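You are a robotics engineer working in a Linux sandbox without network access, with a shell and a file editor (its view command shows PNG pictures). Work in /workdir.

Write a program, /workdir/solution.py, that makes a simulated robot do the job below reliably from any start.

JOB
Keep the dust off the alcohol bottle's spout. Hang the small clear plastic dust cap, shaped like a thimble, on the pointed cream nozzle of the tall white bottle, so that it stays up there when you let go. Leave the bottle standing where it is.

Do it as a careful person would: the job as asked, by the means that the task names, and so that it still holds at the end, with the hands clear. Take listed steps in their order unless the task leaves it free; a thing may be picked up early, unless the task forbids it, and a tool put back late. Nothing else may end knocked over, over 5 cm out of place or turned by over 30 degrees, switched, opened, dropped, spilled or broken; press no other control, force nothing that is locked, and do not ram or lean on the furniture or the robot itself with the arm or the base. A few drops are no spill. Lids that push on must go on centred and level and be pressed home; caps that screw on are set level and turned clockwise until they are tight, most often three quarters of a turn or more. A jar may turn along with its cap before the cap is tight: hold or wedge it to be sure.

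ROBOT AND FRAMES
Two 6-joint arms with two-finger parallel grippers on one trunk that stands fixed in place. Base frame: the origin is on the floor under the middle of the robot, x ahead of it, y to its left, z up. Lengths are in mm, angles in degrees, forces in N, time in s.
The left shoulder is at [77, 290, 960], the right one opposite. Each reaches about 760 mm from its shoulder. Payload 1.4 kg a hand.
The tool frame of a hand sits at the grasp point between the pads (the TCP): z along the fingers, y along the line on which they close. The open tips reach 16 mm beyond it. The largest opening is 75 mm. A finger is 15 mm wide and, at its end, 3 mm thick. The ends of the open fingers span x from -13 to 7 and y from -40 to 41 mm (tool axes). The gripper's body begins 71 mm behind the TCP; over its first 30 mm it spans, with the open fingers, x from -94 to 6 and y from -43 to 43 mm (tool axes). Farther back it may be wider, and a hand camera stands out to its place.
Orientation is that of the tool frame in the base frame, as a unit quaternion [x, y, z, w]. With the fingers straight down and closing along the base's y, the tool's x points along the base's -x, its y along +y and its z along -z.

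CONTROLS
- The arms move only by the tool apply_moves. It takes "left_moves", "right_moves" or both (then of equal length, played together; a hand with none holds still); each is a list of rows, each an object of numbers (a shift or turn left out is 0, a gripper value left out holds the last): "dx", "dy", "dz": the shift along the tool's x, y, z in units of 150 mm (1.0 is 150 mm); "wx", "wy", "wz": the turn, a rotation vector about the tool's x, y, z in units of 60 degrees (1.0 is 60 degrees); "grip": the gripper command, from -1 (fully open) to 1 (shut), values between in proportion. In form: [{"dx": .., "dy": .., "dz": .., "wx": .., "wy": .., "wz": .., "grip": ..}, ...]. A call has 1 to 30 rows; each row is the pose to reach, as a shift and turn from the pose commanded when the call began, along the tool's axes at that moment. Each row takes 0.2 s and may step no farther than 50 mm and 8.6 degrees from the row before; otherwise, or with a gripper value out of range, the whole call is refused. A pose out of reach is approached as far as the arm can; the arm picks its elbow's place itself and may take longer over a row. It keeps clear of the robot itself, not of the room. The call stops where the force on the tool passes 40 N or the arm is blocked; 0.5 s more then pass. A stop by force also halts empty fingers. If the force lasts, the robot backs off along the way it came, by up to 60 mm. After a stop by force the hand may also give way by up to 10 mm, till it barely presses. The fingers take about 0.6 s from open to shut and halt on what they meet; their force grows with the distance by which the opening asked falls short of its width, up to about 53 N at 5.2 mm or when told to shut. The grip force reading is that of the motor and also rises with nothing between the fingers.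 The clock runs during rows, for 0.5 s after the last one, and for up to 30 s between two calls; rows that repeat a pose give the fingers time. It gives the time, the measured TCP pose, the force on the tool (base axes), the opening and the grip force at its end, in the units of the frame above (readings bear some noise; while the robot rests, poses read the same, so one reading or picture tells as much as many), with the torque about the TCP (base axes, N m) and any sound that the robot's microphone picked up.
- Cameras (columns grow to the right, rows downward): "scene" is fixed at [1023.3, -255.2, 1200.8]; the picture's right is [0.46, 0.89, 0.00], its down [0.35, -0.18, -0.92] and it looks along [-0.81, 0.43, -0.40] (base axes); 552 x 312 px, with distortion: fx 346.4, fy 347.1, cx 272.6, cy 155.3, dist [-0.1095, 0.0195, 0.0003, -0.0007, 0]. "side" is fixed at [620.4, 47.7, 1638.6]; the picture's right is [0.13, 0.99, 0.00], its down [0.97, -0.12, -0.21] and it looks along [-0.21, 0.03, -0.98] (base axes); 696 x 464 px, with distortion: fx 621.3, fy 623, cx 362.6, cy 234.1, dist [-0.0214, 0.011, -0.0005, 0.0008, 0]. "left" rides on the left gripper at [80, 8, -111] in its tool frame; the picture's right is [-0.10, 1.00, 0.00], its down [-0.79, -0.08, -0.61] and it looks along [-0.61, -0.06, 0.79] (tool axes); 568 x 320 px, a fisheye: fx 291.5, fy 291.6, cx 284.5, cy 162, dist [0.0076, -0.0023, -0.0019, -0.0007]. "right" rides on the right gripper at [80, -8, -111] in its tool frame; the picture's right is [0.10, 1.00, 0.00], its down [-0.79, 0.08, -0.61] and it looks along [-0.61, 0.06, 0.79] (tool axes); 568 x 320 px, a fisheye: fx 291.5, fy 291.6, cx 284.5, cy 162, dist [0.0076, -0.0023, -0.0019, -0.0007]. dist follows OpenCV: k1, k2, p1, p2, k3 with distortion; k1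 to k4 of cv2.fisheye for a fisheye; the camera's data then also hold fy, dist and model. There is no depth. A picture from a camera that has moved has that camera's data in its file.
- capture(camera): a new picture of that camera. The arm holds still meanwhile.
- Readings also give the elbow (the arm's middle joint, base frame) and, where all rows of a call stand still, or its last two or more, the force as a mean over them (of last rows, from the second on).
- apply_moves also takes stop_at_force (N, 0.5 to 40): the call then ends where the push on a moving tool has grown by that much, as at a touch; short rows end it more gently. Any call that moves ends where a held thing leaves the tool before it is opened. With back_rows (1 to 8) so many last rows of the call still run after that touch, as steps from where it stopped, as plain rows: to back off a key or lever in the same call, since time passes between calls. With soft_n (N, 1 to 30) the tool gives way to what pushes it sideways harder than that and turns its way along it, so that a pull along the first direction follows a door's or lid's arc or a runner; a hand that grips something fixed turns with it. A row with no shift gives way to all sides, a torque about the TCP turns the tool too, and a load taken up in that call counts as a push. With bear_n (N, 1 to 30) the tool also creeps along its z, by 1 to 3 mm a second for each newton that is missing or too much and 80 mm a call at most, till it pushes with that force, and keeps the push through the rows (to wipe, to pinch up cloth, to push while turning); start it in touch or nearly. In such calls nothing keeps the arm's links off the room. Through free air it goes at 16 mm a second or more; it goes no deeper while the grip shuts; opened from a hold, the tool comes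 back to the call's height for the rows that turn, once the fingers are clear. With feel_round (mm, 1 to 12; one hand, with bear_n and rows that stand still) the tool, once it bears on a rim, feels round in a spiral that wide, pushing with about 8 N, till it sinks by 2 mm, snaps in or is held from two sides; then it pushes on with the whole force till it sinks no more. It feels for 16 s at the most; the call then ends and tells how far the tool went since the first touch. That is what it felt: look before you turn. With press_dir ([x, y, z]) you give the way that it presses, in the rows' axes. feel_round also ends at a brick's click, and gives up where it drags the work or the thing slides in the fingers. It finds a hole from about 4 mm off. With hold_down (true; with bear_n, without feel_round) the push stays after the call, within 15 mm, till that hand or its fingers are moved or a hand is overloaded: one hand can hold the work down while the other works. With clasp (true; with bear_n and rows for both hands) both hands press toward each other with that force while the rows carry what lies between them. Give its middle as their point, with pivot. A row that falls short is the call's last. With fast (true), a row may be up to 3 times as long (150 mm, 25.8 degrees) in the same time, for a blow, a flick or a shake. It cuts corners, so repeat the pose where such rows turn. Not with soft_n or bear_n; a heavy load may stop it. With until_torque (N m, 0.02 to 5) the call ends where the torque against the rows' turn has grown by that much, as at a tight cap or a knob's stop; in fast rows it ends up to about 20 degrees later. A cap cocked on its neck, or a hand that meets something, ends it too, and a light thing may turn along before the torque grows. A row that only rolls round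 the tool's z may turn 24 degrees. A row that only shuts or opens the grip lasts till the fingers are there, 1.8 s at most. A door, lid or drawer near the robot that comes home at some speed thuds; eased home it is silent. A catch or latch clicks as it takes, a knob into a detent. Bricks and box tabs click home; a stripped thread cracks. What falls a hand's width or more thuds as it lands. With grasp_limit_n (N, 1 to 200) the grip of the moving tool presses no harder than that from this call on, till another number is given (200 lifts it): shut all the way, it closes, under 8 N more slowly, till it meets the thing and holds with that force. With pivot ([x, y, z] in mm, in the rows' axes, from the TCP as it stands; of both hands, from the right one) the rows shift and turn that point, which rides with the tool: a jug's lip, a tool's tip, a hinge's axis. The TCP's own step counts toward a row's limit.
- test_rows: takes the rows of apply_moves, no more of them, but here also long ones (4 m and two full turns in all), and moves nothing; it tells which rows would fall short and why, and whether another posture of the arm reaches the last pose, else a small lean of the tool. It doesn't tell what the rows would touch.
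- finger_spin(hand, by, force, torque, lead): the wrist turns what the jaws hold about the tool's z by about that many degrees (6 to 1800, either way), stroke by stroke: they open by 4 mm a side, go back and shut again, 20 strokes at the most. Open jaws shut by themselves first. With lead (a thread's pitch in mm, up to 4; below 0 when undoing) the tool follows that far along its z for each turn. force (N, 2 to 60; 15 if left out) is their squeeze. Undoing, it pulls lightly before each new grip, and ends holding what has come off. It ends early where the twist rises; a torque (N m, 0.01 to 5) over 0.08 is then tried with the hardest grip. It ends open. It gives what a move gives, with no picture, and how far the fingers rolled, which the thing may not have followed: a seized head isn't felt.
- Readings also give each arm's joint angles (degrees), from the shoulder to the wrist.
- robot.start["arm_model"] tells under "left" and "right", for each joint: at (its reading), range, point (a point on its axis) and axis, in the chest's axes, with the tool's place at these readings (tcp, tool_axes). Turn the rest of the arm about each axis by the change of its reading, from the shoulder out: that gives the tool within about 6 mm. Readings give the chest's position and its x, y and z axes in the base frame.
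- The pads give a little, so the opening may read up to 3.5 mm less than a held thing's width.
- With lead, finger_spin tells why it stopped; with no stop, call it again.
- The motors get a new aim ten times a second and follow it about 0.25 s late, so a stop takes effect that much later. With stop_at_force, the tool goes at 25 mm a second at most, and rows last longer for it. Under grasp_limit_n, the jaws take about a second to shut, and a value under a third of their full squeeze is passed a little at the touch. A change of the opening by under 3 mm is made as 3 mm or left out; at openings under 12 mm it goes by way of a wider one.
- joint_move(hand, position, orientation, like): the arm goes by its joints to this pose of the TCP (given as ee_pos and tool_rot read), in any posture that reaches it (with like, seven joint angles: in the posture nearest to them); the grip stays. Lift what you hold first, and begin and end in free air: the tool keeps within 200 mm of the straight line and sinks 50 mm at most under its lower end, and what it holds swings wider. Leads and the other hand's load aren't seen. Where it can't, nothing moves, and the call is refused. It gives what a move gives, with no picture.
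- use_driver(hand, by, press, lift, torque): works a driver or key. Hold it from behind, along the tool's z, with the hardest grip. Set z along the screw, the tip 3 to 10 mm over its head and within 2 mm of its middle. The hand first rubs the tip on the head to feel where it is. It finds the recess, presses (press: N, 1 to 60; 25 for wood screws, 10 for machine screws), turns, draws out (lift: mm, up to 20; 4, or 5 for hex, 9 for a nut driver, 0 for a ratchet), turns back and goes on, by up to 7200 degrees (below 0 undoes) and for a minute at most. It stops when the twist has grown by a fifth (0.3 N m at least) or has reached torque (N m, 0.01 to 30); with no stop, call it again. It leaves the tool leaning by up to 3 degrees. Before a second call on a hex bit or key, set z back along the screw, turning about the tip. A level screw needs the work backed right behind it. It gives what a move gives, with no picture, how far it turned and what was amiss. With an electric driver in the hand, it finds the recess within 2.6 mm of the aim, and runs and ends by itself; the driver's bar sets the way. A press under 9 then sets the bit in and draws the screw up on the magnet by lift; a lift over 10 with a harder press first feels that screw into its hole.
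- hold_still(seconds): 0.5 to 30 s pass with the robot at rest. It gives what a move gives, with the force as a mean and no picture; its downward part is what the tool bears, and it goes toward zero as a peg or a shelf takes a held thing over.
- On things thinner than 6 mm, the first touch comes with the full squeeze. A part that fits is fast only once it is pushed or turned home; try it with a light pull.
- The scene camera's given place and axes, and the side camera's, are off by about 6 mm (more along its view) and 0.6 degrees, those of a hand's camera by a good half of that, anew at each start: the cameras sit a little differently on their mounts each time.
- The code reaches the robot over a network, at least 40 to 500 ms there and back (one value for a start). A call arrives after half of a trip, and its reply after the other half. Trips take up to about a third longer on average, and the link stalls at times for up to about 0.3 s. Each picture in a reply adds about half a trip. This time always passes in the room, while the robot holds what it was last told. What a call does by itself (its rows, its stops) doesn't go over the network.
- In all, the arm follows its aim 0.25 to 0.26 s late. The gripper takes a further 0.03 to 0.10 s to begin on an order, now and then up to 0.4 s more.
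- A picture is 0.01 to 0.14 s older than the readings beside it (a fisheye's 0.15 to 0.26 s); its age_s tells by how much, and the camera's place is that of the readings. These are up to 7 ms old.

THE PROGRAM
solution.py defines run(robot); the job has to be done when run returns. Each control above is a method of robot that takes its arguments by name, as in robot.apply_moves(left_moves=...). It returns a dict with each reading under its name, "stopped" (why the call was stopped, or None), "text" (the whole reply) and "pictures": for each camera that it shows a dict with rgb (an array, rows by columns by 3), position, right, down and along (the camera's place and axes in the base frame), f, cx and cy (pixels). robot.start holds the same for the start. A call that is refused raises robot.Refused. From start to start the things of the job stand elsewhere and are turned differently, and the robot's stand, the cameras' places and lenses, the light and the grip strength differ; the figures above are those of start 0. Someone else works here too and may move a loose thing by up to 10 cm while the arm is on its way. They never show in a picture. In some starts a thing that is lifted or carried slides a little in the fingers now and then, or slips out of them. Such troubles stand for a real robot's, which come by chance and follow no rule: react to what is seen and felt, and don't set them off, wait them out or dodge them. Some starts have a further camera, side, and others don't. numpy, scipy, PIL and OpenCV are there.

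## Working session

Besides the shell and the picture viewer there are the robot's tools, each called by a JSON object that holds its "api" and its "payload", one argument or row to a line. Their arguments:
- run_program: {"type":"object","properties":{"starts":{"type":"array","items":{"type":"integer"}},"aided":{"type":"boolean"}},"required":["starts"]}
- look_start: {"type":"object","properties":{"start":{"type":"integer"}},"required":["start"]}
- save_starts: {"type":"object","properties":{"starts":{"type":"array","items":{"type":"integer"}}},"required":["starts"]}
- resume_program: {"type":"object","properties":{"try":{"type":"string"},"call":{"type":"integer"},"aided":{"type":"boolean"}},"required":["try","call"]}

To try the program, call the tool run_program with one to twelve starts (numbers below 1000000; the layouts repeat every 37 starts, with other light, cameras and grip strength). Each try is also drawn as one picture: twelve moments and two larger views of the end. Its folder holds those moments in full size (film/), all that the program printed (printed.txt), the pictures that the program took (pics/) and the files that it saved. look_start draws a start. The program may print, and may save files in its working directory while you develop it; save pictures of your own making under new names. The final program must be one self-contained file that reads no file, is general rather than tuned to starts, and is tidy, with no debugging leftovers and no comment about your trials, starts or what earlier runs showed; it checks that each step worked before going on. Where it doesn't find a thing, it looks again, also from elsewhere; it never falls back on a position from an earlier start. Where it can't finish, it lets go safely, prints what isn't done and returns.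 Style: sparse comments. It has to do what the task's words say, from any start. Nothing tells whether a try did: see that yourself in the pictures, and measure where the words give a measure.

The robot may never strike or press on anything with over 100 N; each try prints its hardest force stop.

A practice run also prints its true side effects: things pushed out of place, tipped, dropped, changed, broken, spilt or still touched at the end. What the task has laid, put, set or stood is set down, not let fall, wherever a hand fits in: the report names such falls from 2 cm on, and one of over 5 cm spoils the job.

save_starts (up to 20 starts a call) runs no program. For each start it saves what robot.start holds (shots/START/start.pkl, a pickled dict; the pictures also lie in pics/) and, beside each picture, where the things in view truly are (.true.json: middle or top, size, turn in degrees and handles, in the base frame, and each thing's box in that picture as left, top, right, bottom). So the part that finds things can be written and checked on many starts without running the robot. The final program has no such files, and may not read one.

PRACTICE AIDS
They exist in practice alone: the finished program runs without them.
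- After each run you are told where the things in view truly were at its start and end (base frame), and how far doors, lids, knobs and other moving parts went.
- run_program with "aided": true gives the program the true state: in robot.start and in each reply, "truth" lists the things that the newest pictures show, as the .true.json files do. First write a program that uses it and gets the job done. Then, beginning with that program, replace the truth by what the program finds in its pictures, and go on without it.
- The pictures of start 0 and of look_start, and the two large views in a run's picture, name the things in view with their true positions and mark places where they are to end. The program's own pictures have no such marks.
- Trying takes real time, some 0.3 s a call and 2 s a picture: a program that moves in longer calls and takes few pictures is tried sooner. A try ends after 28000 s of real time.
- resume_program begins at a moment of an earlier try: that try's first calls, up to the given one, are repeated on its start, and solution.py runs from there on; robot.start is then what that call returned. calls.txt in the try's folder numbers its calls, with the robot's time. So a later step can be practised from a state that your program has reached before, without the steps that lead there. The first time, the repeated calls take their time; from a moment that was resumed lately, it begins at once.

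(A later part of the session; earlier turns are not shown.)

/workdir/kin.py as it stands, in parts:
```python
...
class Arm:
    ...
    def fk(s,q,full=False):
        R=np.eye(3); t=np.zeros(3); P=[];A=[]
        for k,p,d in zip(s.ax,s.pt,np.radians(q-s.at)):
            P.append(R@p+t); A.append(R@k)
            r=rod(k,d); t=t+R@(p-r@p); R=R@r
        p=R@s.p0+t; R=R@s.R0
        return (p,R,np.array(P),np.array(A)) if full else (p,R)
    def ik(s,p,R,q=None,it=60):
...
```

View /workdir/view/a.png

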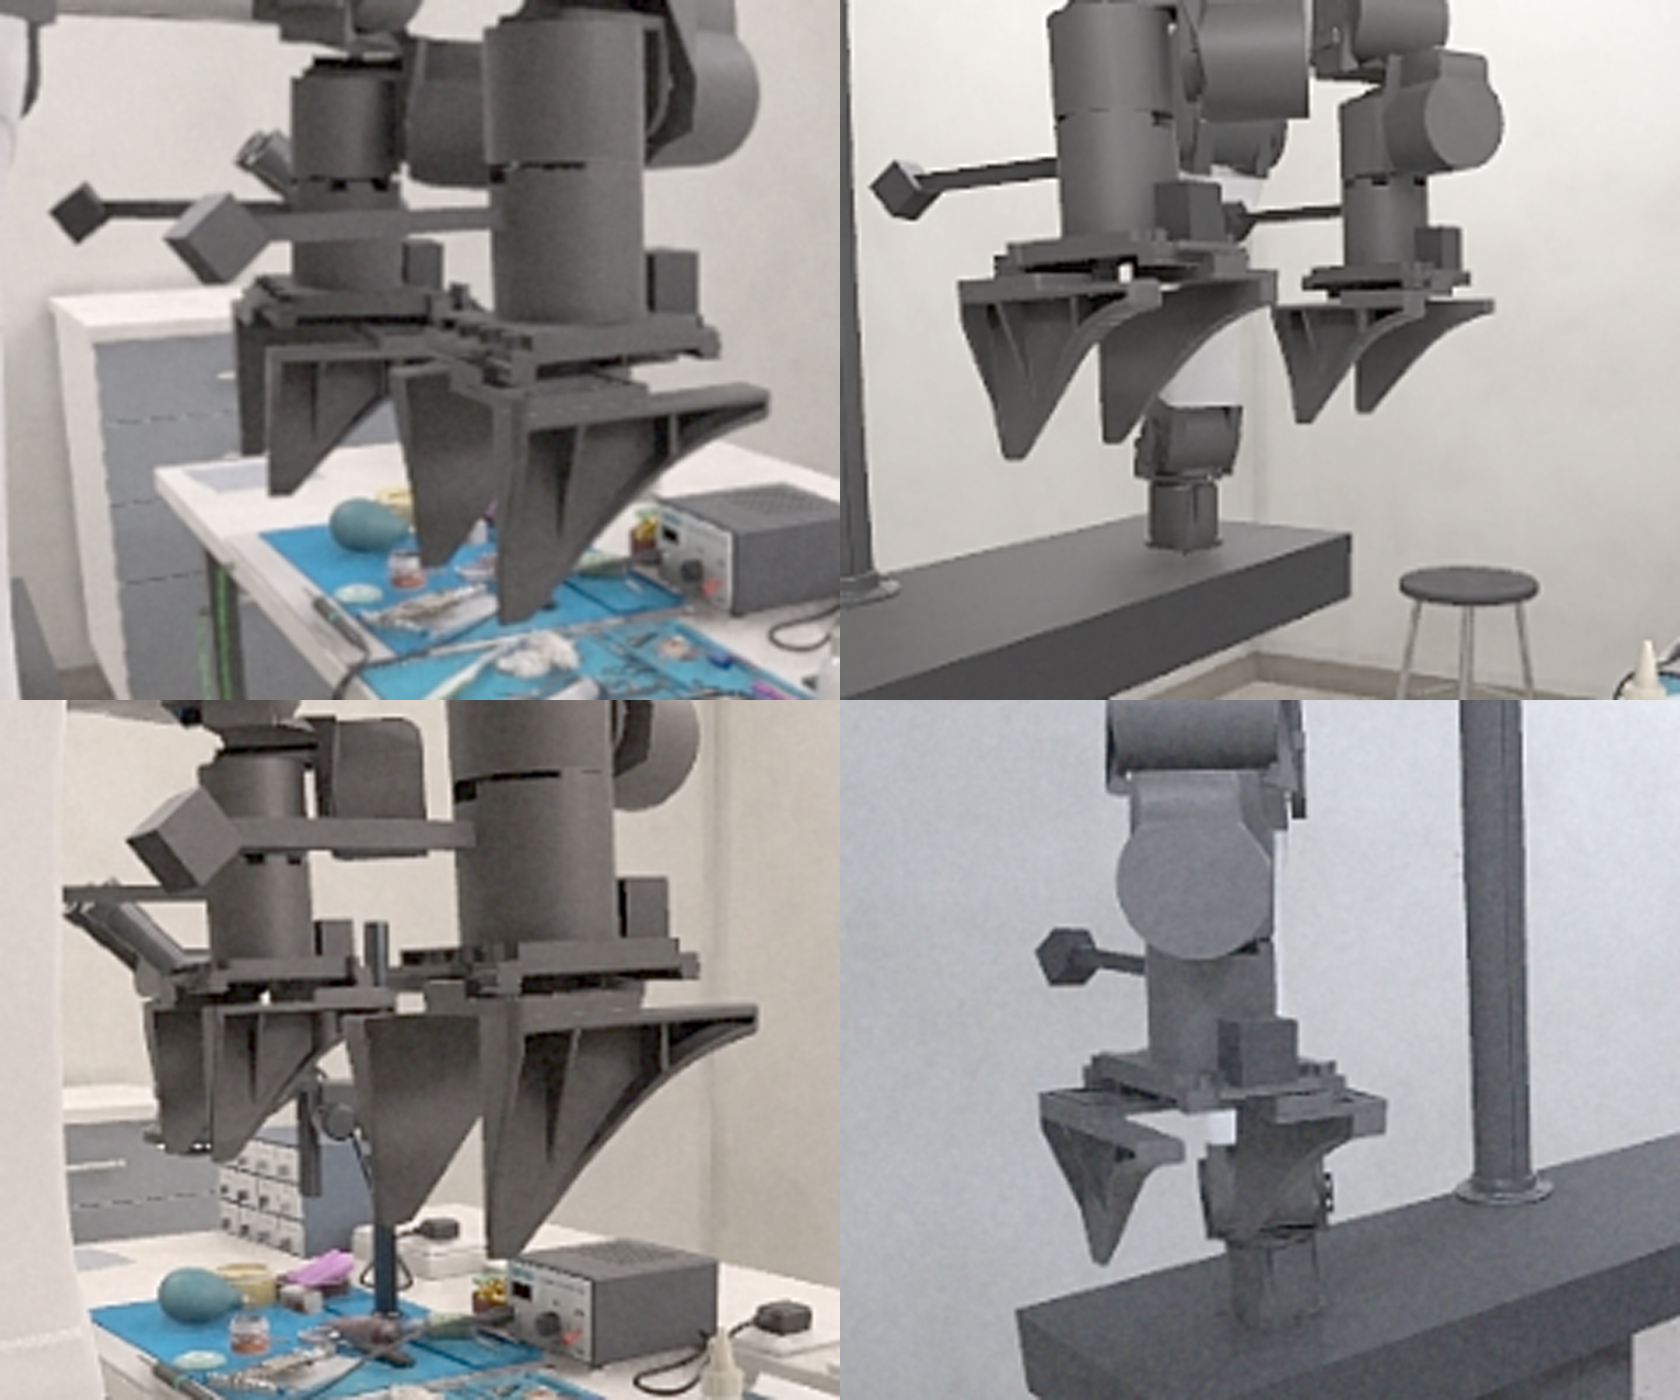

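View /workdir/view/b.png

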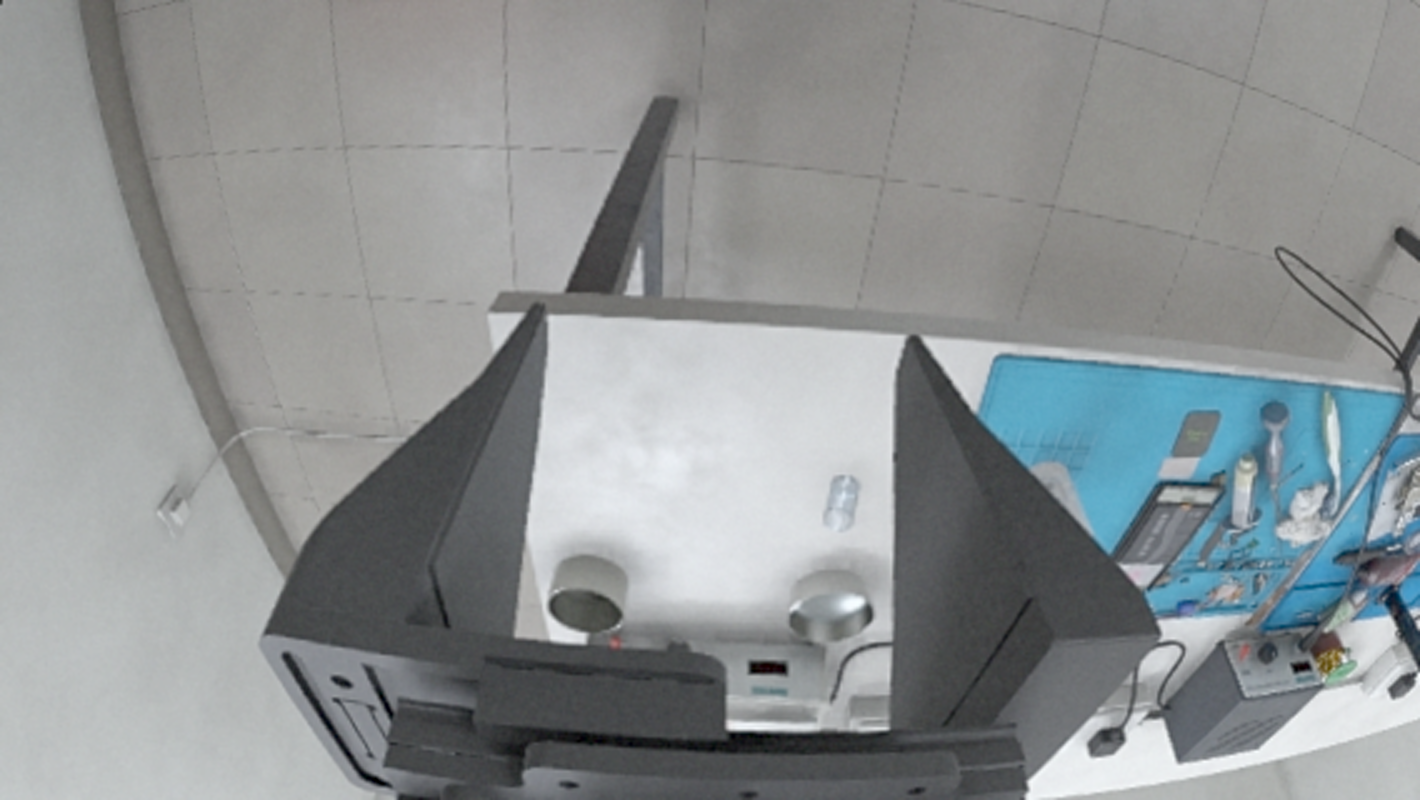

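```bash
cd /workdir; cat > exp1.py <<'E'
import pickle
def Ry(a): return Rot.from_euler('y',a,degrees=True).as_matrix()
def Rz(a): return Rot.from_euler('z',a,degrees=True).as_matrix()
D=np.diag([-1.,1,-1])
LOG=[]
def run(robot):
    np.set_printoptions(precision=1,suppress=True,linewidth=200)
    st=robot.start
    T={t['name']:t for t in st['truth']}
    cap=np.array(T['clear dust cap']['centre'])
    h='right'
    cmd={'p':np.array(st[h+'_ee_pos']),'R':Rot.from_quat(st[h+'_tool_rot']).as_matrix()}
    def rec(tag,r):
        LOG.append((tag,cmd['p'].copy(),cmd['R'].copy(),r))
        R=Rot.from_quat(r[h+'_tool_rot']).as_matrix()
        print(tag,r['time_s'],'cmd',cmd['p'],'err',np.array(r[h+'_ee_pos'])-cmd['p'],'rot',np.degrees(Rot.from_matrix(R@cmd['R'].T).as_rotvec()),'F',r[h+'_force'],'w',r[h+'_width'],r[h+'_grasp_force'],r['stopped'],list(r.get('pictures',{})))
    def go(tag,p,R,grip=None,step=25,**kw):
        d=cmd['R'].T@(p-cmd['p']); w=np.degrees(Rot.from_matrix(cmd['R'].T@R).as_rotvec())
        n=int(max(1,np.ceil(np.linalg.norm(d)/step),np.ceil(np.linalg.norm(w)/6)))
        rows=[]
        for i in range(1,n+1):
            a=d*i/n/150; b=w*i/n/60
            row=dict(dx=a[0],dy=a[1],dz=a[2],wx=b[0],wy=b[1],wz=b[2])
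            if grip is not None: row['grip']=grip
            rows.append(row)
        r=robot.apply_moves(**{h+'_moves':rows},**kw)
        cmd['p']=np.array(p,float); cmd['R']=R
        rec(tag,r); return r
    r=go('a',cap+[-90,0,150],Ry(-20)@D); print(r['text'])
    r=go('b',cap+[-50,0,100],Ry(-30)@D)
    r=go('c',cap+[-20,0,70],Ry(-42)@D)
    r=robot.capture(camera=h); print(r['text']); LOG.append(('cap',cmd['p'].copy(),cmd['R'].copy(),r))
    r=robot.hold_still(seconds=1); rec('hold',r)
    r=go('d',cap+[-10,0,45],Ry(-42)@D)
    for i in range(3): r=go('y+',cmd['p']+[0,2,0],cmd['R'])
    for i in range(4): r=go('y-',cmd['p']+[0,-2,0],cmd['R'])
    for i in range(3): r=go('x+',cmd['p']+[2,0,0],cmd['R'])
    for i in range(3): r=go('x-',cmd['p']+[-2,0,0],cmd['R'])
    for i in range(3): r=go('z+',cmd['p']+[0,0,2],cmd['R'])
    for i in range(4): r=go('z-',cmd['p']+[0,0,-2],cmd['R'])
    r=go('e',cap+[-8,0,25],Ry(-42)@D,grip=-0.3)
    r=go('f',cap+[-8,0,0],Ry(-42)@D,stop_at_force=4,step=3); print(r['text'])
    pickle.dump(LOG,open('log.pkl','wb'))
E
sed '/^if __name__/,$d' kin.py > solution.py; cat exp1.py >> solution.py
```

```text
(no output)
```

{"api": "run_program", "payload": {
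  "starts": [1],
  "aided": true
}}

```text
start 1: the program ran to its end; ended at 27 s after 28 calls; force stops 0; side effects: none; picture: runs/003_start1/film.png
truly, at the start (base frame, mm): clear dust cap middle [587.0, -70.0, 761.0], turned -90.0 degrees; alcohol bottle cap middle [579.0, 52.0, 868.0], turned 9.0 degrees; stencil case middle [512.0, 200.0, 754.0], turned -90.0 degrees; alcohol bottle middle [579.0, 52.0, 806.0], turned 9.0 degrees; plastic pry pick middle [545.0, 200.0, 753.0], turned -90.0 degrees; grey screwdriver middle [528.0, 293.0, 761.0], turned 125.0 degrees; flux syringe cap middle [529.0, 260.0, 762.0], turned 118.0 degrees; earpiece speaker middle [554.0, 248.0, 754.0], turned -89.0 degrees; flux syringe middle [562.0, 278.0, 762.0], turned 118.0 degrees
truly, at the end (base frame, mm): clear dust cap middle [587.0, -70.0, 761.0], turned -90.0 degrees; alcohol bottle cap middle [579.0, 52.0, 868.0], turned 9.0 degrees; alcohol bottle middle [579.0, 52.0, 806.0], turned 9.0 degrees; steel dipping dish middle [705.0, -60.0, 764.0], turned -90.0 degrees; scrap shield middle [693.0, -253.0, 755.0], turned -120.0 degrees; plate temperature dial middle [770.0, -184.0, 779.0], turned to 0.0 degrees (shut 0.0, open 270.0); scrap tin middle [705.0, -260.0, 768.0], turned -90.0 degrees; scrap shield middle [717.0, -253.0, 755.0], turned 120.0 degrees; scrap shield middle [705.0, -274.0, 755.0], turned 0.0 degrees; preheating plate switch middle [767.0, -240.0, 775.0], turned to -0.0 degrees (shut 0.0, open 44.0); preheating plate cord middle [831.0, 6.0, 766.0]; marker pen middle [703.0, 172.0, 757.0], turned -1.0 degrees; plastic pry pick middle [545.0, 200.0, 753.0], turned -90.0 degrees; stencil case middle [512.0, 200.0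, 754.0], turned -90.0 degrees; preheating plate middle [854.0, -160.0, 789.0], turned -90.0 degrees; opened phone middle [629.0, 218.0, 757.0], turned -91.0 degrees
truly, parts that move: plate temperature dial turns from 0 (shut) to 270 (open) degrees: 0 at the start, 0 to 0 on the way, 0 at the end; preheating plate switch turns from 0 (shut) to 44 (open) degrees: -0 at the start, -0 to -0 on the way, -0 at the end
  0.1 -0.2] F [-4.6, -2.1, 0.7] w 74.9 0.0 None []
x+ 16.3 cmd [583. -72. 806.] err [-0.2  1.1  5.6] rot [ 0.4 -0.6 -0.1] F [-6.0, -2.5, 0.7] w 74.9 0.0 None []
x- 17.1 cmd [581. -72. 806.] err [1.7 1.2 5.9] rot [ 0.4 -0.6 -0.1] F [1.9, 0.4, 0.9] w 74.9 0.2 None []
x- 17.9 cmd [579. -72. 806.] err [1.8 1.4 4.2] rot [ 0.3 -0.5 -0. ] F [2.1, 2.0, 0.1] w 74.9 0.0 None []
x- 18.7 cmd [577. -72. 806.] err [0.2 0.3 0. ] rot [0.  0.1 0. ] F [3.2, 0.9, 0.0] w 74.9 0.1 None []
z+ 19.6 cmd [577. -72. 808.] err [ 0.3  0.1 -1.9] rot [0.  0.2 0. ] F [1.6, 0.9, -1.2] w 74.9 0.0 None []
z+ 20.4 cmd [577. -72. 810.] err [ 0.1 -0.4 -3.9] rot [0.  0.2 0. ] F [3.3, 1.6, -1.7] w 74.9 0.1 None []
z+ 21.2 cmd [577. -72. 812.] err [-1.  -0.6 -6.7] rot [-0.1  0.5 -0. ] F [1.5, 1.1, -1.4] w 74.9 0.2 None []
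z- 22.0 cmd [577. -72. 810.] err [-1.  -0.5 -4.8] rot [-0.1  0.5 -0. ] F [-0.1, -0.5, -0.6] w 74.9 0.0 None []
z- 22.8 cmd [577. -72. 808.] err [-1.  -0.4 -2.9] rot [-0.1  0.5 -0. ] F [-1.6, -0.8, -0.5] w 74.9 0.1 None []
z- 23.6 cmd [577. -72. 806.] err [-1.  -0.4 -1. ] rot [-0.1  0.5 -0. ] F [-0.1, -0.1, 0.4] w 74.9 0.0 None []
z- 24.5 cmd [577. -72. 804.] err [ 0.7 -1.   1.5] rot [ 0.   0.1 -0.1] F [-3.3, -1.1, 3.2] w 74.9 0.0 None []
e 25.8 cmd [579. -70. 786.] err [1.1 0.2 9. ] rot [ 0.3 -0.3 -0. ] F [-0.7, -1.3, 1.8] w 49.0 0.1 None []
f 26.8 cmd [579. -70. 761.] err [ 0.2 -0.8 30.3] rot [0.1 0.1 0. ] F [1.6, 1.2, -0.6] w 49.0 0.0 stopped in row 2 (right hand): the force on the tool changed by as much as was asked; the commanded pose now lies on the row's line, as far along as the tool got []
time_s: 26.8
left_ee_pos: [260.8, 80.9, 1011.6]
left_tool_rot: [0.001, 1.0, -0.002, 0.003]
left_force: [-0.8, -0.2, 0.3]
left_torque: [-0.01, 0.01, -0.01]
left_width: 74.9
left_grasp_force: 0.0
left_joint angles: [41.8, 12.5, 0.0, 83.5, 83.6, 90.0, 41.7]
left_elbow: [117.0, 249.1, 1218.0]
right_ee_pos: [579.2, -70.8, 791.3]
right_tool_rot: [0.0, 0.934, 0.001, 0.358]
right_force: [1.6, 1.2, -0.6]
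right_torque: [0.05, 0.01, 0.04]
right_width: 49.0
right_grasp_force: 0.0
right_joint angles: [27.5, 52.1, 0.0, 80.1, 9.1, 107.9, 21.2]
right_elbow: [263.0, -195.1, 1122.1]
right joints allow a turn about the tool's z of: [90.0, -140.0]
chest position: [0.0, 0.0, 960.1]
chest axes: [[1.0, 0.0, 0.0], [0.0, 1.0, 0.0], [0.0, 0.0, 1.0]]
stopped in row 2 (right hand): the force on the tool changed by as much as was asked; the commanded pose now lies on the row's line, as far along as the tool got
```

```bash
cd /workdir; ls runs/003_start1 runs/003_start1/*/; cat runs/003_start1/printed.txt | head -90; cat runs/003_start1/calls.txt | head
```

```text
runs/003_start1:
calls.txt
film
film.png
log.pkl
pics
printed.txt
solution.py

runs/003_start1/film/:
00_0s.png
01_0s.png
02_5s.png
03_5s.png
04_11s.png
05_11s.png
06_16s.png
07_16s.png
08_22s.png
09_22s.png
10_27s.png
11_27s.png

runs/003_start1/pics/:
000_left.json
000_left.png
000_right.json
000_right.png
000_scene.json
000_scene.png
000_side.json
000_side.png
005_right.json
005_right.png
a 2.8 cmd [497. -70. 911.] err [-5.   3.   4.7] rot [0.5 0.3 0.1] F [-10.0, -5.0, -2.2] w 74.9 0.2 None []
time_s: 2.8
left_ee_pos: [260.8, 80.9, 1011.6]
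left_tool_rot: [0.0, 1.0, -0.002, 0.003]
left_force: [0.3, -0.2, 0.8]
left_torque: [-0.01, -0.01, -0.02]
left_width: 74.9
left_grasp_force: 0.0
left_joint angles: [41.8, 12.5, 0.0, 83.5, 83.6, 90.0, 41.7]
left_elbow: [117.0, 249.1, 1218.0]
right_ee_pos: [492.0, -67.0, 915.7]
right_tool_rot: [0.0, 0.985, 0.004, 0.171]
right_force: [-10.0, -5.0, -2.2]
right_torque: [0.07, 0.0, 0.01]
right_width: 74.9
right_grasp_force: 0.2
right_joint angles: [29.1, 43.9, 0.0, 58.2, 60.3, 99.1, 27.7]
right_elbow: [236.9, -201.0, 1150.0]
right joints allow a turn about the tool's z of: [90.0, -150.0]
chest position: [0.0, 0.0, 960.1]
chest axes: [[1.0, 0.0, 0.0], [0.0, 1.0, 0.0], [0.0, 0.0, 1.0]]
b 4.1 cmd [537. -70. 861.] err [-1.7  1.6  6.2] rot [ 0.6 -0.3  0.1] F [1.9, 1.6, 1.2] w 74.9 0.0 None []
c 5.3 cmd [567. -70. 831.] err [1.6 1.5 8.2] rot [ 0.7 -0.6  0.3] F [4.2, 3.9, 1.1] w 74.9 0.1 None []
taken
hold 7.1 cmd [567. -70. 831.] err [0.5 0.7 6.3] rot [ 0.6 -0.3  0.2] F [1.7, 0.8, 1.5] w 74.9 0.0 None []
d 8.1 cmd [577. -70. 806.] err [-4.2 -2.1  1.5] rot [0.  0.5 0. ] F [-7.3, -3.6, 1.0] w 74.9 0.0 None []
y+ 8.9 cmd [577. -68. 806.] err [-3.3 -0.8  2.2] rot [0.1 0.2 0.1] F [-8.5, -5.8, 1.2] w 74.9 0.0 None []
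y+ 9.8 cmd [577. -66. 806.] err [-1.8 -2.2  2.6] rot [0.2 0.1 0.2] F [-4.1, -3.6, 0.3] w 74.9 0.1 None []
y+ 10.6 cmd [577. -64. 806.] err [ 0.  -2.2  3.5] rot [ 0.4 -0.1  0.3] F [-5.1, -3.8, 0.3] w 74.9 0.0 None []
y- 11.4 cmd [577. -66. 806.] err [ 0.2 -0.6  3.5] rot [ 0.4 -0.2  0.3] F [-3.8, -2.5, 1.0] w 74.9 0.1 None []
y- 12.2 cmd [577. -68. 806.] err [0.4 0.4 4. ] rot [ 0.3 -0.2  0.1] F [1.4, 1.1, 0.2] w 74.9 0.1 None []
y- 13.0 cmd [577. -70. 806.] err [0.  0.5 2.5] rot [0.3 0.1 0.1] F [2.2, 1.1, 1.7] w 74.9 0.0 None []
y- 13.8 cmd [577. -72. 806.] err [-0.3  1.8  1.8] rot [ 0.3  0.1 -0. ] F [1.7, 2.2, 0.5] w 74.9 0.1 None []
x+ 14.7 cmd [579. -72. 806.] err [-2.2  1.6  1.6] rot [ 0.1  0.1 -0.1] F [0.1, 0.7, 1.0] w 74.9 0.0 None []
x+ 15.5 cmd [581. -72. 806.] err [-3.1 -0.4  1.6] rot [ 0.1  0.1 -0.2] F [-4.6, -2.1, 0.7] w 74.9 0.0 None []
x+ 16.3 cmd [583. -72. 806.] err [-0.2  1.1  5.6] rot [ 0.4 -0.6 -0.1] F [-6.0, -2.5, 0.7] w 74.9 0.0 None []
x- 17.1 cmd [581. -72. 806.] err [1.7 1.2 5.9] rot [ 0.4 -0.6 -0.1] F [1.9, 0.4, 0.9] w 74.9 0.2 None []
x- 17.9 cmd [579. -72. 806.] err [1.8 1.4 4.2] rot [ 0.3 -0.5 -0. ] F [2.1, 2.0, 0.1] w 74.9 0.0 None []
x- 18.7 cmd [577. -72. 806.] err [0.2 0.3 0. ] rot [0.  0.1 0. ] F [3.2, 0.9, 0.0] w 74.9 0.1 None []
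z+ 19.6 cmd [577. -72. 808.] err [ 0.3  0.1 -1.9] rot [0.  0.2 0. ] F [1.6, 0.9, -1.2] w 74.9 0.0 None []
z+ 20.4 cmd [577. -72. 810.] err [ 0.1 -0.4 -3.9] rot [0.  0.2 0. ] F [3.3, 1.6, -1.7] w 74.9 0.1 None []
z+ 21.2 cmd [577. -72. 812.] err [-1.  -0.6 -6.7] rot [-0.1  0.5 -0. ] F [1.5, 1.1, -1.4] w 74.9 0.2 None []
z- 22.0 cmd [577. -72. 810.] err [-1.  -0.5 -4.8] rot [-0.1  0.5 -0. ] F [-0.1, -0.5, -0.6] w 74.9 0.0 None []
z- 22.8 cmd [577. -72. 808.] err [-1.  -0.4 -2.9] rot [-0.1  0.5 -0. ] F [-1.6, -0.8, -0.5] w 74.9 0.1 None []
z- 23.6 cmd [577. -72. 806.] err [-1.  -0.4 -1. ] rot [-0.1  0.5 -0. ] F [-0.1, -0.1, 0.4] w 74.9 0.0 None []
z- 24.5 cmd [577. -72. 804.] err [ 0.7 -1.   1.5] rot [ 0.   0.1 -0.1] F [-3.3, -1.1, 3.2] w 74.9 0.0 None []
e 25.8 cmd [579. -70. 786.] err [1.1 0.2 9. ] rot [ 0.3 -0.3 -0. ] F [-0.7, -1.3, 1.8] w 49.0 0.1 None []
f 26.8 cmd [579. -70. 761.] err [ 0.2 -0.8 30.3] rot [0.1 0.1 0. ] F [1.6, 1.2, -0.6] w 49.0 0.0 stopped in row 2 (right hand): the force on the tool changed by as much as was asked; the commanded pose now lies on the row's line, as far along as the tool got []
time_s: 26.8
left_ee_pos: [260.8, 80.9, 1011.6]
left_tool_rot: [0.001, 1.0, -0.002, 0.003]
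left_force: [-0.8, -0.2, 0.3]
left_torque: [-0.01, 0.01, -0.01]
left_width: 74.9
left_grasp_force: 0.0
left_joint angles: [41.8, 12.5, 0.0, 83.5, 83.6, 90.0, 41.7]
left_elbow: [117.0, 249.1, 1218.0]
right_ee_pos: [579.2, -70.8, 791.3]
right_tool_rot: [0.0, 0.934, 0.001, 0.358]
right_force: [1.6, 1.2, -0.6]
right_torque: [0.05, 0.01, 0.04]
right_width: 49.0
right_grasp_force: 0.0
right_joint angles: [27.5, 52.1, 0.0, 80.1, 9.1, 107.9, 21.2]
right_elbow: [263.0, -195.1, 1122.1]
right joints allow a turn about the tool's z of: [90.0, -140.0]
chest position: [0.0, 0.0, 960.1]
chest axes: [[1.0, 0.0, 0.0], [0.0, 1.0, 0.0], [0.0, 0.0, 1.0]]
stopped in row 2 (right hand): the force on the tool changed by as much as was asked; the commanded pose now lies on the row's line, as far along as the tool got
1 2.8 s apply_moves
2 4.1 s apply_moves
3 5.3 s apply_moves
4 5.4 s capture
5 7.1 s hold_still
6 8.1 s apply_moves
7 8.9 s apply_moves
8 9.8 s apply_moves
9 10.6 s apply_moves
10 11.4 s apply_moves
```

View /workdir/runs/003_start1/film.png

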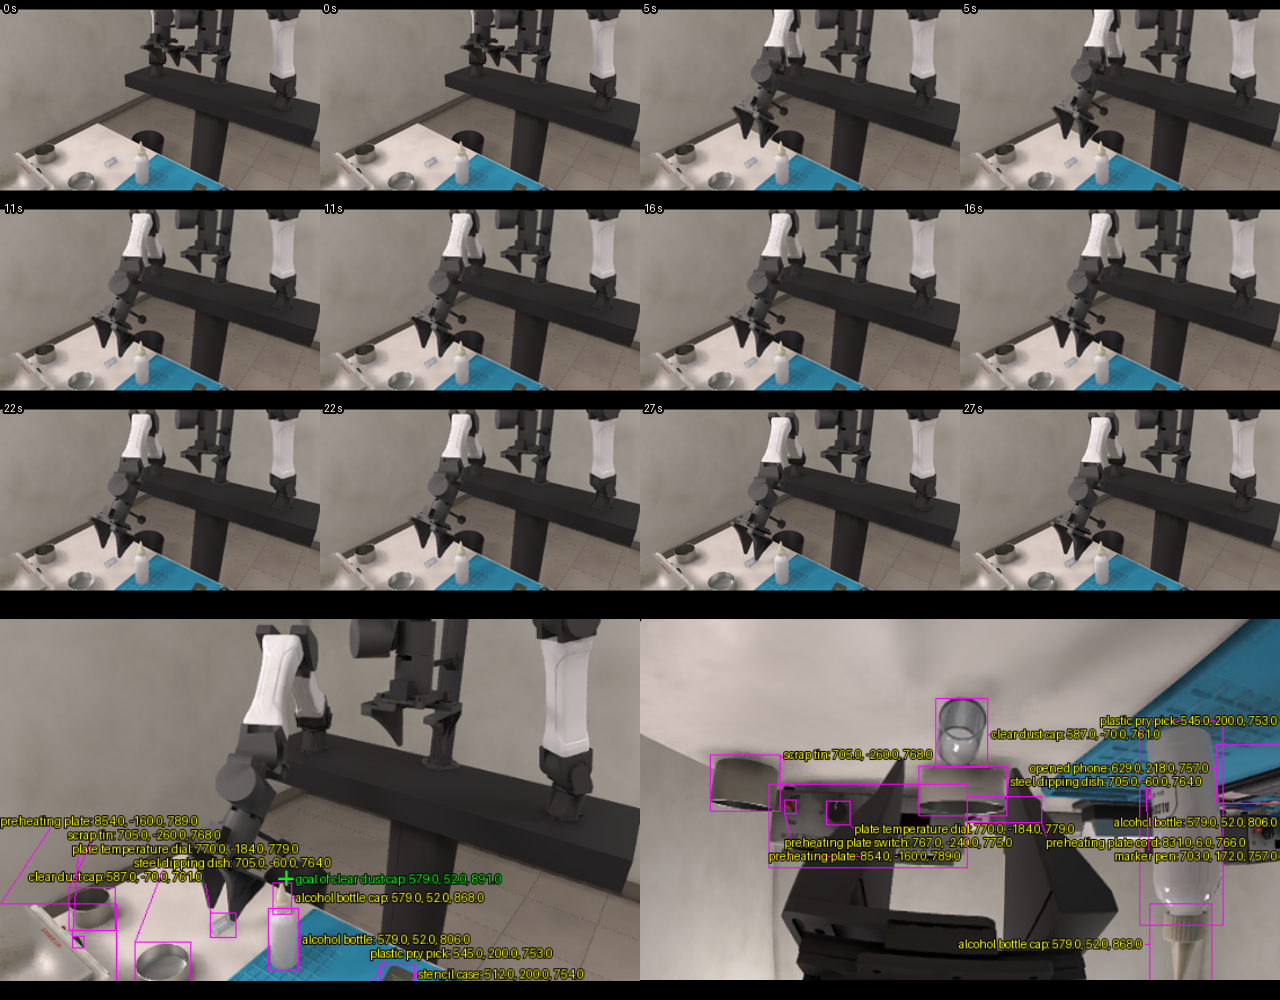

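```bash
cd /workdir; cat > an1.py <<'E'
import pickle,sys,numpy as np
from kin import *
np.set_printoptions(precision=2,suppress=True,linewidth=200)
L=pickle.load(open('runs/003_start1/log.pkl','rb'))
st=pickle.load(open('shots/1/start.pkl','rb'))
a=Arm(st,'right'); qp=None
for tag,p,R,r in L:
    if 'right_ee_pos' not in r: print(r.keys()); continue
    q=np.array(r['right_joint angles'])[J]
    qm,e=a.ik(np.array(r['right_ee_pos']),Rot.from_quat(r['right_tool_rot']).as_matrix(),q)
    qc,e=a.ik(p,R,q)
    print(tag.ljust(4),'cmd-meas',qc-q,' dq',q-qp if qp is not None else '', 'fkerr',a.fk(q)[0]-r['right_ee_pos'])
    qp=q
E
python3 an1.py
```

```text
a    cmd-meas [-0.48  0.72 -0.15 -0.69  0.33 -0.56]  dq  fkerr [0.03 0.48 0.02]
b    cmd-meas [-0.17  0.98 -0.42 -0.06  0.39 -0.15]  dq [ -0.9   0.8  12.1 -22.8   4.1  -2.8] fkerr [-0.06  0.61 -0.05]
c    cmd-meas [ 0.13  0.88  0.2  -0.3   0.55 -0.06]  dq [ -0.1   0.3  11.2 -23.2   4.7  -3.1] fkerr [ 0.02 -0.23  0.36]
dict_keys(['stopped', 'text', 'taken', 'truth', 'pictures'])
hold cmd-meas [ 0.13  0.88 -0.1  -0.1   0.55 -0.06]  dq [ 0.   0.   0.3 -0.2  0.   0. ] fkerr [0.34 0.16 0.84]
d    cmd-meas [ 0.08  0.94 -1.01 -0.4   0.21 -0.11]  dq [-0.5  4.3 -0.9 -2.4  0.  -0.4] fkerr [ 0.16 -0.16  0.5 ]
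y+   cmd-meas [-0.01  0.85 -0.91 -0.05  0.24 -0.04]  dq [ 0.3  0.3 -0.5 -0.1  0.1  0.1] fkerr [0.28 0.15 0.19]
y+   cmd-meas [ 0.19  0.86 -1.02  0.2   0.37  0.13]  dq [ 0.   0.2 -0.3  0.   0.   0. ] fkerr [-0.2   0.1  -0.32]
y+   cmd-meas [ 0.29  0.87 -0.82  0.35  0.49  0.29]  dq [ 0.1  0.2 -0.6  0.1  0.   0. ] fkerr [-0.23  0.15  0.27]
y-   cmd-meas [ 0.19  0.66 -0.42  0.1   0.37  0.13]  dq [-0.1  0.   0.   0.   0.   0. ] fkerr [-0.02 -0.35  0.27]
y-   cmd-meas [ 0.09  0.45 -0.02 -0.14  0.34 -0.04]  dq [-0.1  0.   0.   0.  -0.1  0. ] fkerr [ 0.09  0.02 -0.28]
y-   cmd-meas [-0.02  0.25  0.08 -0.19  0.21 -0.11]  dq [-0.1  0.   0.3 -0.2  0.  -0.1] fkerr [ 0.06  0.5  -0.17]
y-   cmd-meas [-0.12  0.05  0.37 -0.43  0.08 -0.28]  dq [-0.1  0.   0.1  0.   0.   0. ] fkerr [ 0.26  0.04 -0.07]
x+   cmd-meas [-0.23  0.42 -0.33 -0.23  0.02 -0.37]  dq [0.  0.  0.  0.1 0.  0. ] fkerr [-0.16  0.06 -0.07]
x+   cmd-meas [-0.14  0.79 -0.93  0.07 -0.05 -0.25]  dq [-0.2  0.  -0.1  0.   0.  -0.2] fkerr [0.03 0.37 0.52]
x+   cmd-meas [-0.14  0.97 -0.64  0.38 -0.12 -0.24]  dq [-0.1  0.2 -1.   0.   0.  -0.1] fkerr [0.02 0.2  0.63]
x-   cmd-meas [-0.04  0.59 -0.03  0.07 -0.05 -0.25]  dq [0.  0.  0.1 0.  0.  0.1] fkerr [-0.38 -0.08 -0.28]
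x-   cmd-meas [-0.03  0.22  0.37 -0.23  0.02 -0.16]  dq [0.1 0.  0.3 0.  0.  0. ] fkerr [-0.36 -0.13 -0.39]
x-   cmd-meas [-0.02 -0.05  0.27 -0.33  0.08 -0.08]  dq [ 0.1 -0.1  0.8 -0.2  0.   0. ] fkerr [-0.25  0.27  0.38]
z+   cmd-meas [ 0.08 -0.26  0.16 -0.02  0.08 -0.08]  dq [-0.1  0.   0.   0.   0.   0. ] fkerr [ 0.05 -0.44  0.28]
z+   cmd-meas [ 0.08 -0.47  0.05  0.3   0.08 -0.08]  dq [0. 0. 0. 0. 0. 0.] fkerr [0.25 0.06 0.28]
z+   cmd-meas [ 0.08 -0.69 -0.05  0.32  0.08 -0.08]  dq [0.  0.  0.  0.3 0.  0. ] fkerr [ 0.37 -0.25  0.48]
z-   cmd-meas [ 0.08 -0.48  0.05  0.    0.08 -0.08]  dq [0. 0. 0. 0. 0. 0.] fkerr [ 0.37 -0.35  0.58]
z-   cmd-meas [-0.02 -0.37  0.16 -0.31  0.08 -0.08]  dq [0.1 0.1 0.  0.  0.  0. ] fkerr [-0.27  0.33 -0.27]
z-   cmd-meas [-0.02 -0.15  0.27 -0.63  0.08 -0.08]  dq [0. 0. 0. 0. 0. 0.] fkerr [-0.27  0.33 -0.17]
z-   cmd-meas [ 0.18  0.06  0.38 -0.55  0.08 -0.08]  dq [-0.2  0.   0.  -0.4  0.   0. ] fkerr [ 0.14 -0.19  0.13]
e    cmd-meas [ 0.07  1.03  0.05 -0.67  0.14  0.  ]  dq [ 0.2  1.6  0.  -2.1  0.   0. ] fkerr [-0.17 -0.09 -0.34]
f    cmd-meas [ 0.07  3.76  0.52 -4.18  0.14  0.  ]  dq [ 0.   0.3  0.1 -0.1  0.   0. ] fkerr [-0.23  0.41  0.11]
```

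```bash
cd /workdir; cat > exp2.py <<'E'
import pickle
def Ry(a): return Rot.from_euler('y',a,degrees=True).as_matrix()
def Rz(a): return Rot.from_euler('z',a,degrees=True).as_matrix()
D=np.diag([-1.,1,-1])
LOG=[]; PICS=[]
class Hand:
    def __init__(s,robot,h):
        s.robot=robot; s.h=h; s.arm=Arm(robot.start,h); s.read(robot.start)
        s.cp,s.cR=s.p.copy(),s.R.copy(); s.qc=s.q.copy()
        s.dp=np.array([.3,.85,.35,.35,.45,.25]); s.dn=-np.array([.3,.7,.9,.6,.4,.25])
    def read(s,r):
        s.r=r; s.p=np.array(r[s.h+'_ee_pos']); s.R=Rot.from_quat(r[s.h+'_tool_rot']).as_matrix()
        s.q=s.arm.ik(s.p,s.R,np.array(r[s.h+'_joint angles'])[J])[0]
    def jump(s,p,R,q):
        q,e=s.arm.ik(p,R,q)
        r=s.robot.joint_move(hand=s.h,position=list(map(float,p)),orientation=list(Rot.from_matrix(R).as_quat()),like=list(np.insert(q,2,0)))
        s.read(r); s.cp,s.cR,s.qc=p.copy(),R.copy(),q
        print('jump',r['time_s'],s.p-p,s.qc-s.q,r['stopped'])
    def send(s,qs,grip=None,**kw):
        rows=[]
        for q in qs:
            p,R=s.arm.fk(q)
            a=s.cR.T@(p-s.cp)/150; b=np.degrees(Rot.from_matrix(s.cR.T@R).as_rotvec())/60
            row=dict(dx=a[0],dy=a[1],dz=a[2],wx=b[0],wy=b[1],wz=b[2])
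            if grip is not None: row['grip']=grip
            rows.append(row)
        r=s.robot.apply_moves(**{s.h+'_moves':rows},**kw)
        s.cp,s.cR,s.qc=p,R,qs[-1]; s.read(r); return r
    def go(s,tag,p,R,grip=None,step=15,**kw):
        w=Rot.from_matrix(R@s.R.T).as_rotvec()
        n=int(max(2,np.ceil(np.linalg.norm(p-s.p)/step),np.ceil(np.degrees(np.linalg.norm(w))/5)))
        q=s.q; off=s.qc-s.q; qs=[]; q0=q.copy(); off0=off.copy()
        for i in range(1,n+1):
            qn,e=s.arm.ik(s.p+(p-s.p)*i/n,Rot.from_rotvec(w*i/n).as_matrix()@s.R,q)
            d=(qn-q)*n
            off=np.where(d>0.06,s.dp,np.where(d<-0.06,s.dn,off*0.7))
            qs.append(qn+off); q=qn
        qs.append(qs[-1])
        r=s.send(qs,grip,**kw)
        e=s.qc-s.q; mv=s.q-q0
        print(tag,r['time_s'],'err',s.p-p,'want',q-q0,'moved',mv,'off',e,r['stopped'] or '')
        LOG.append((tag,s.h,q0,off0,q,s.qc,s.q,s.p-p))
    def pic(s,tag,cam=None):
        r=s.robot.capture(camera=cam or s.h)
        PICS.append((tag,cam or s.h,r['pictures'][cam or s.h],r.get('truth'),s.p,s.R,s.r[s.h+'_width']))
def run(robot):
    np.set_printoptions(precision=2,suppress=True,linewidth=200)
    st=robot.start
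    T={t['name']:t for t in st['truth']}
    cap=np.array(T['clear dust cap']['centre'])
    H=Hand(robot,'right')
    R=Ry(-45)@D
    H.jump(cap+[-40,0,130],R,np.array([25,50,80,0,110,20.]))
    H.pic('hi')
    H.go('a',cap+[-20,0,70],R); H.pic('mid')
    H.go('a',cap+[-15,0,40],R); H.pic('low')
    rng=np.random.default_rng(0)
    for i in range(24):
        t=cap+[-15,0,45]+rng.uniform(-7,7,3)
        H.go('r',t,R)
        if i%2: H.go('  again',t,R)
    H.go('a',cap+[-11,0,22],R,grip=-0.3); H.pic('near')
    pickle.dump((LOG,PICS),open('log.pkl','wb'))
E
sed '/^if __name__/,$d' kin.py > solution.py; cat exp2.py >> solution.py
```

```text
(no output)
```

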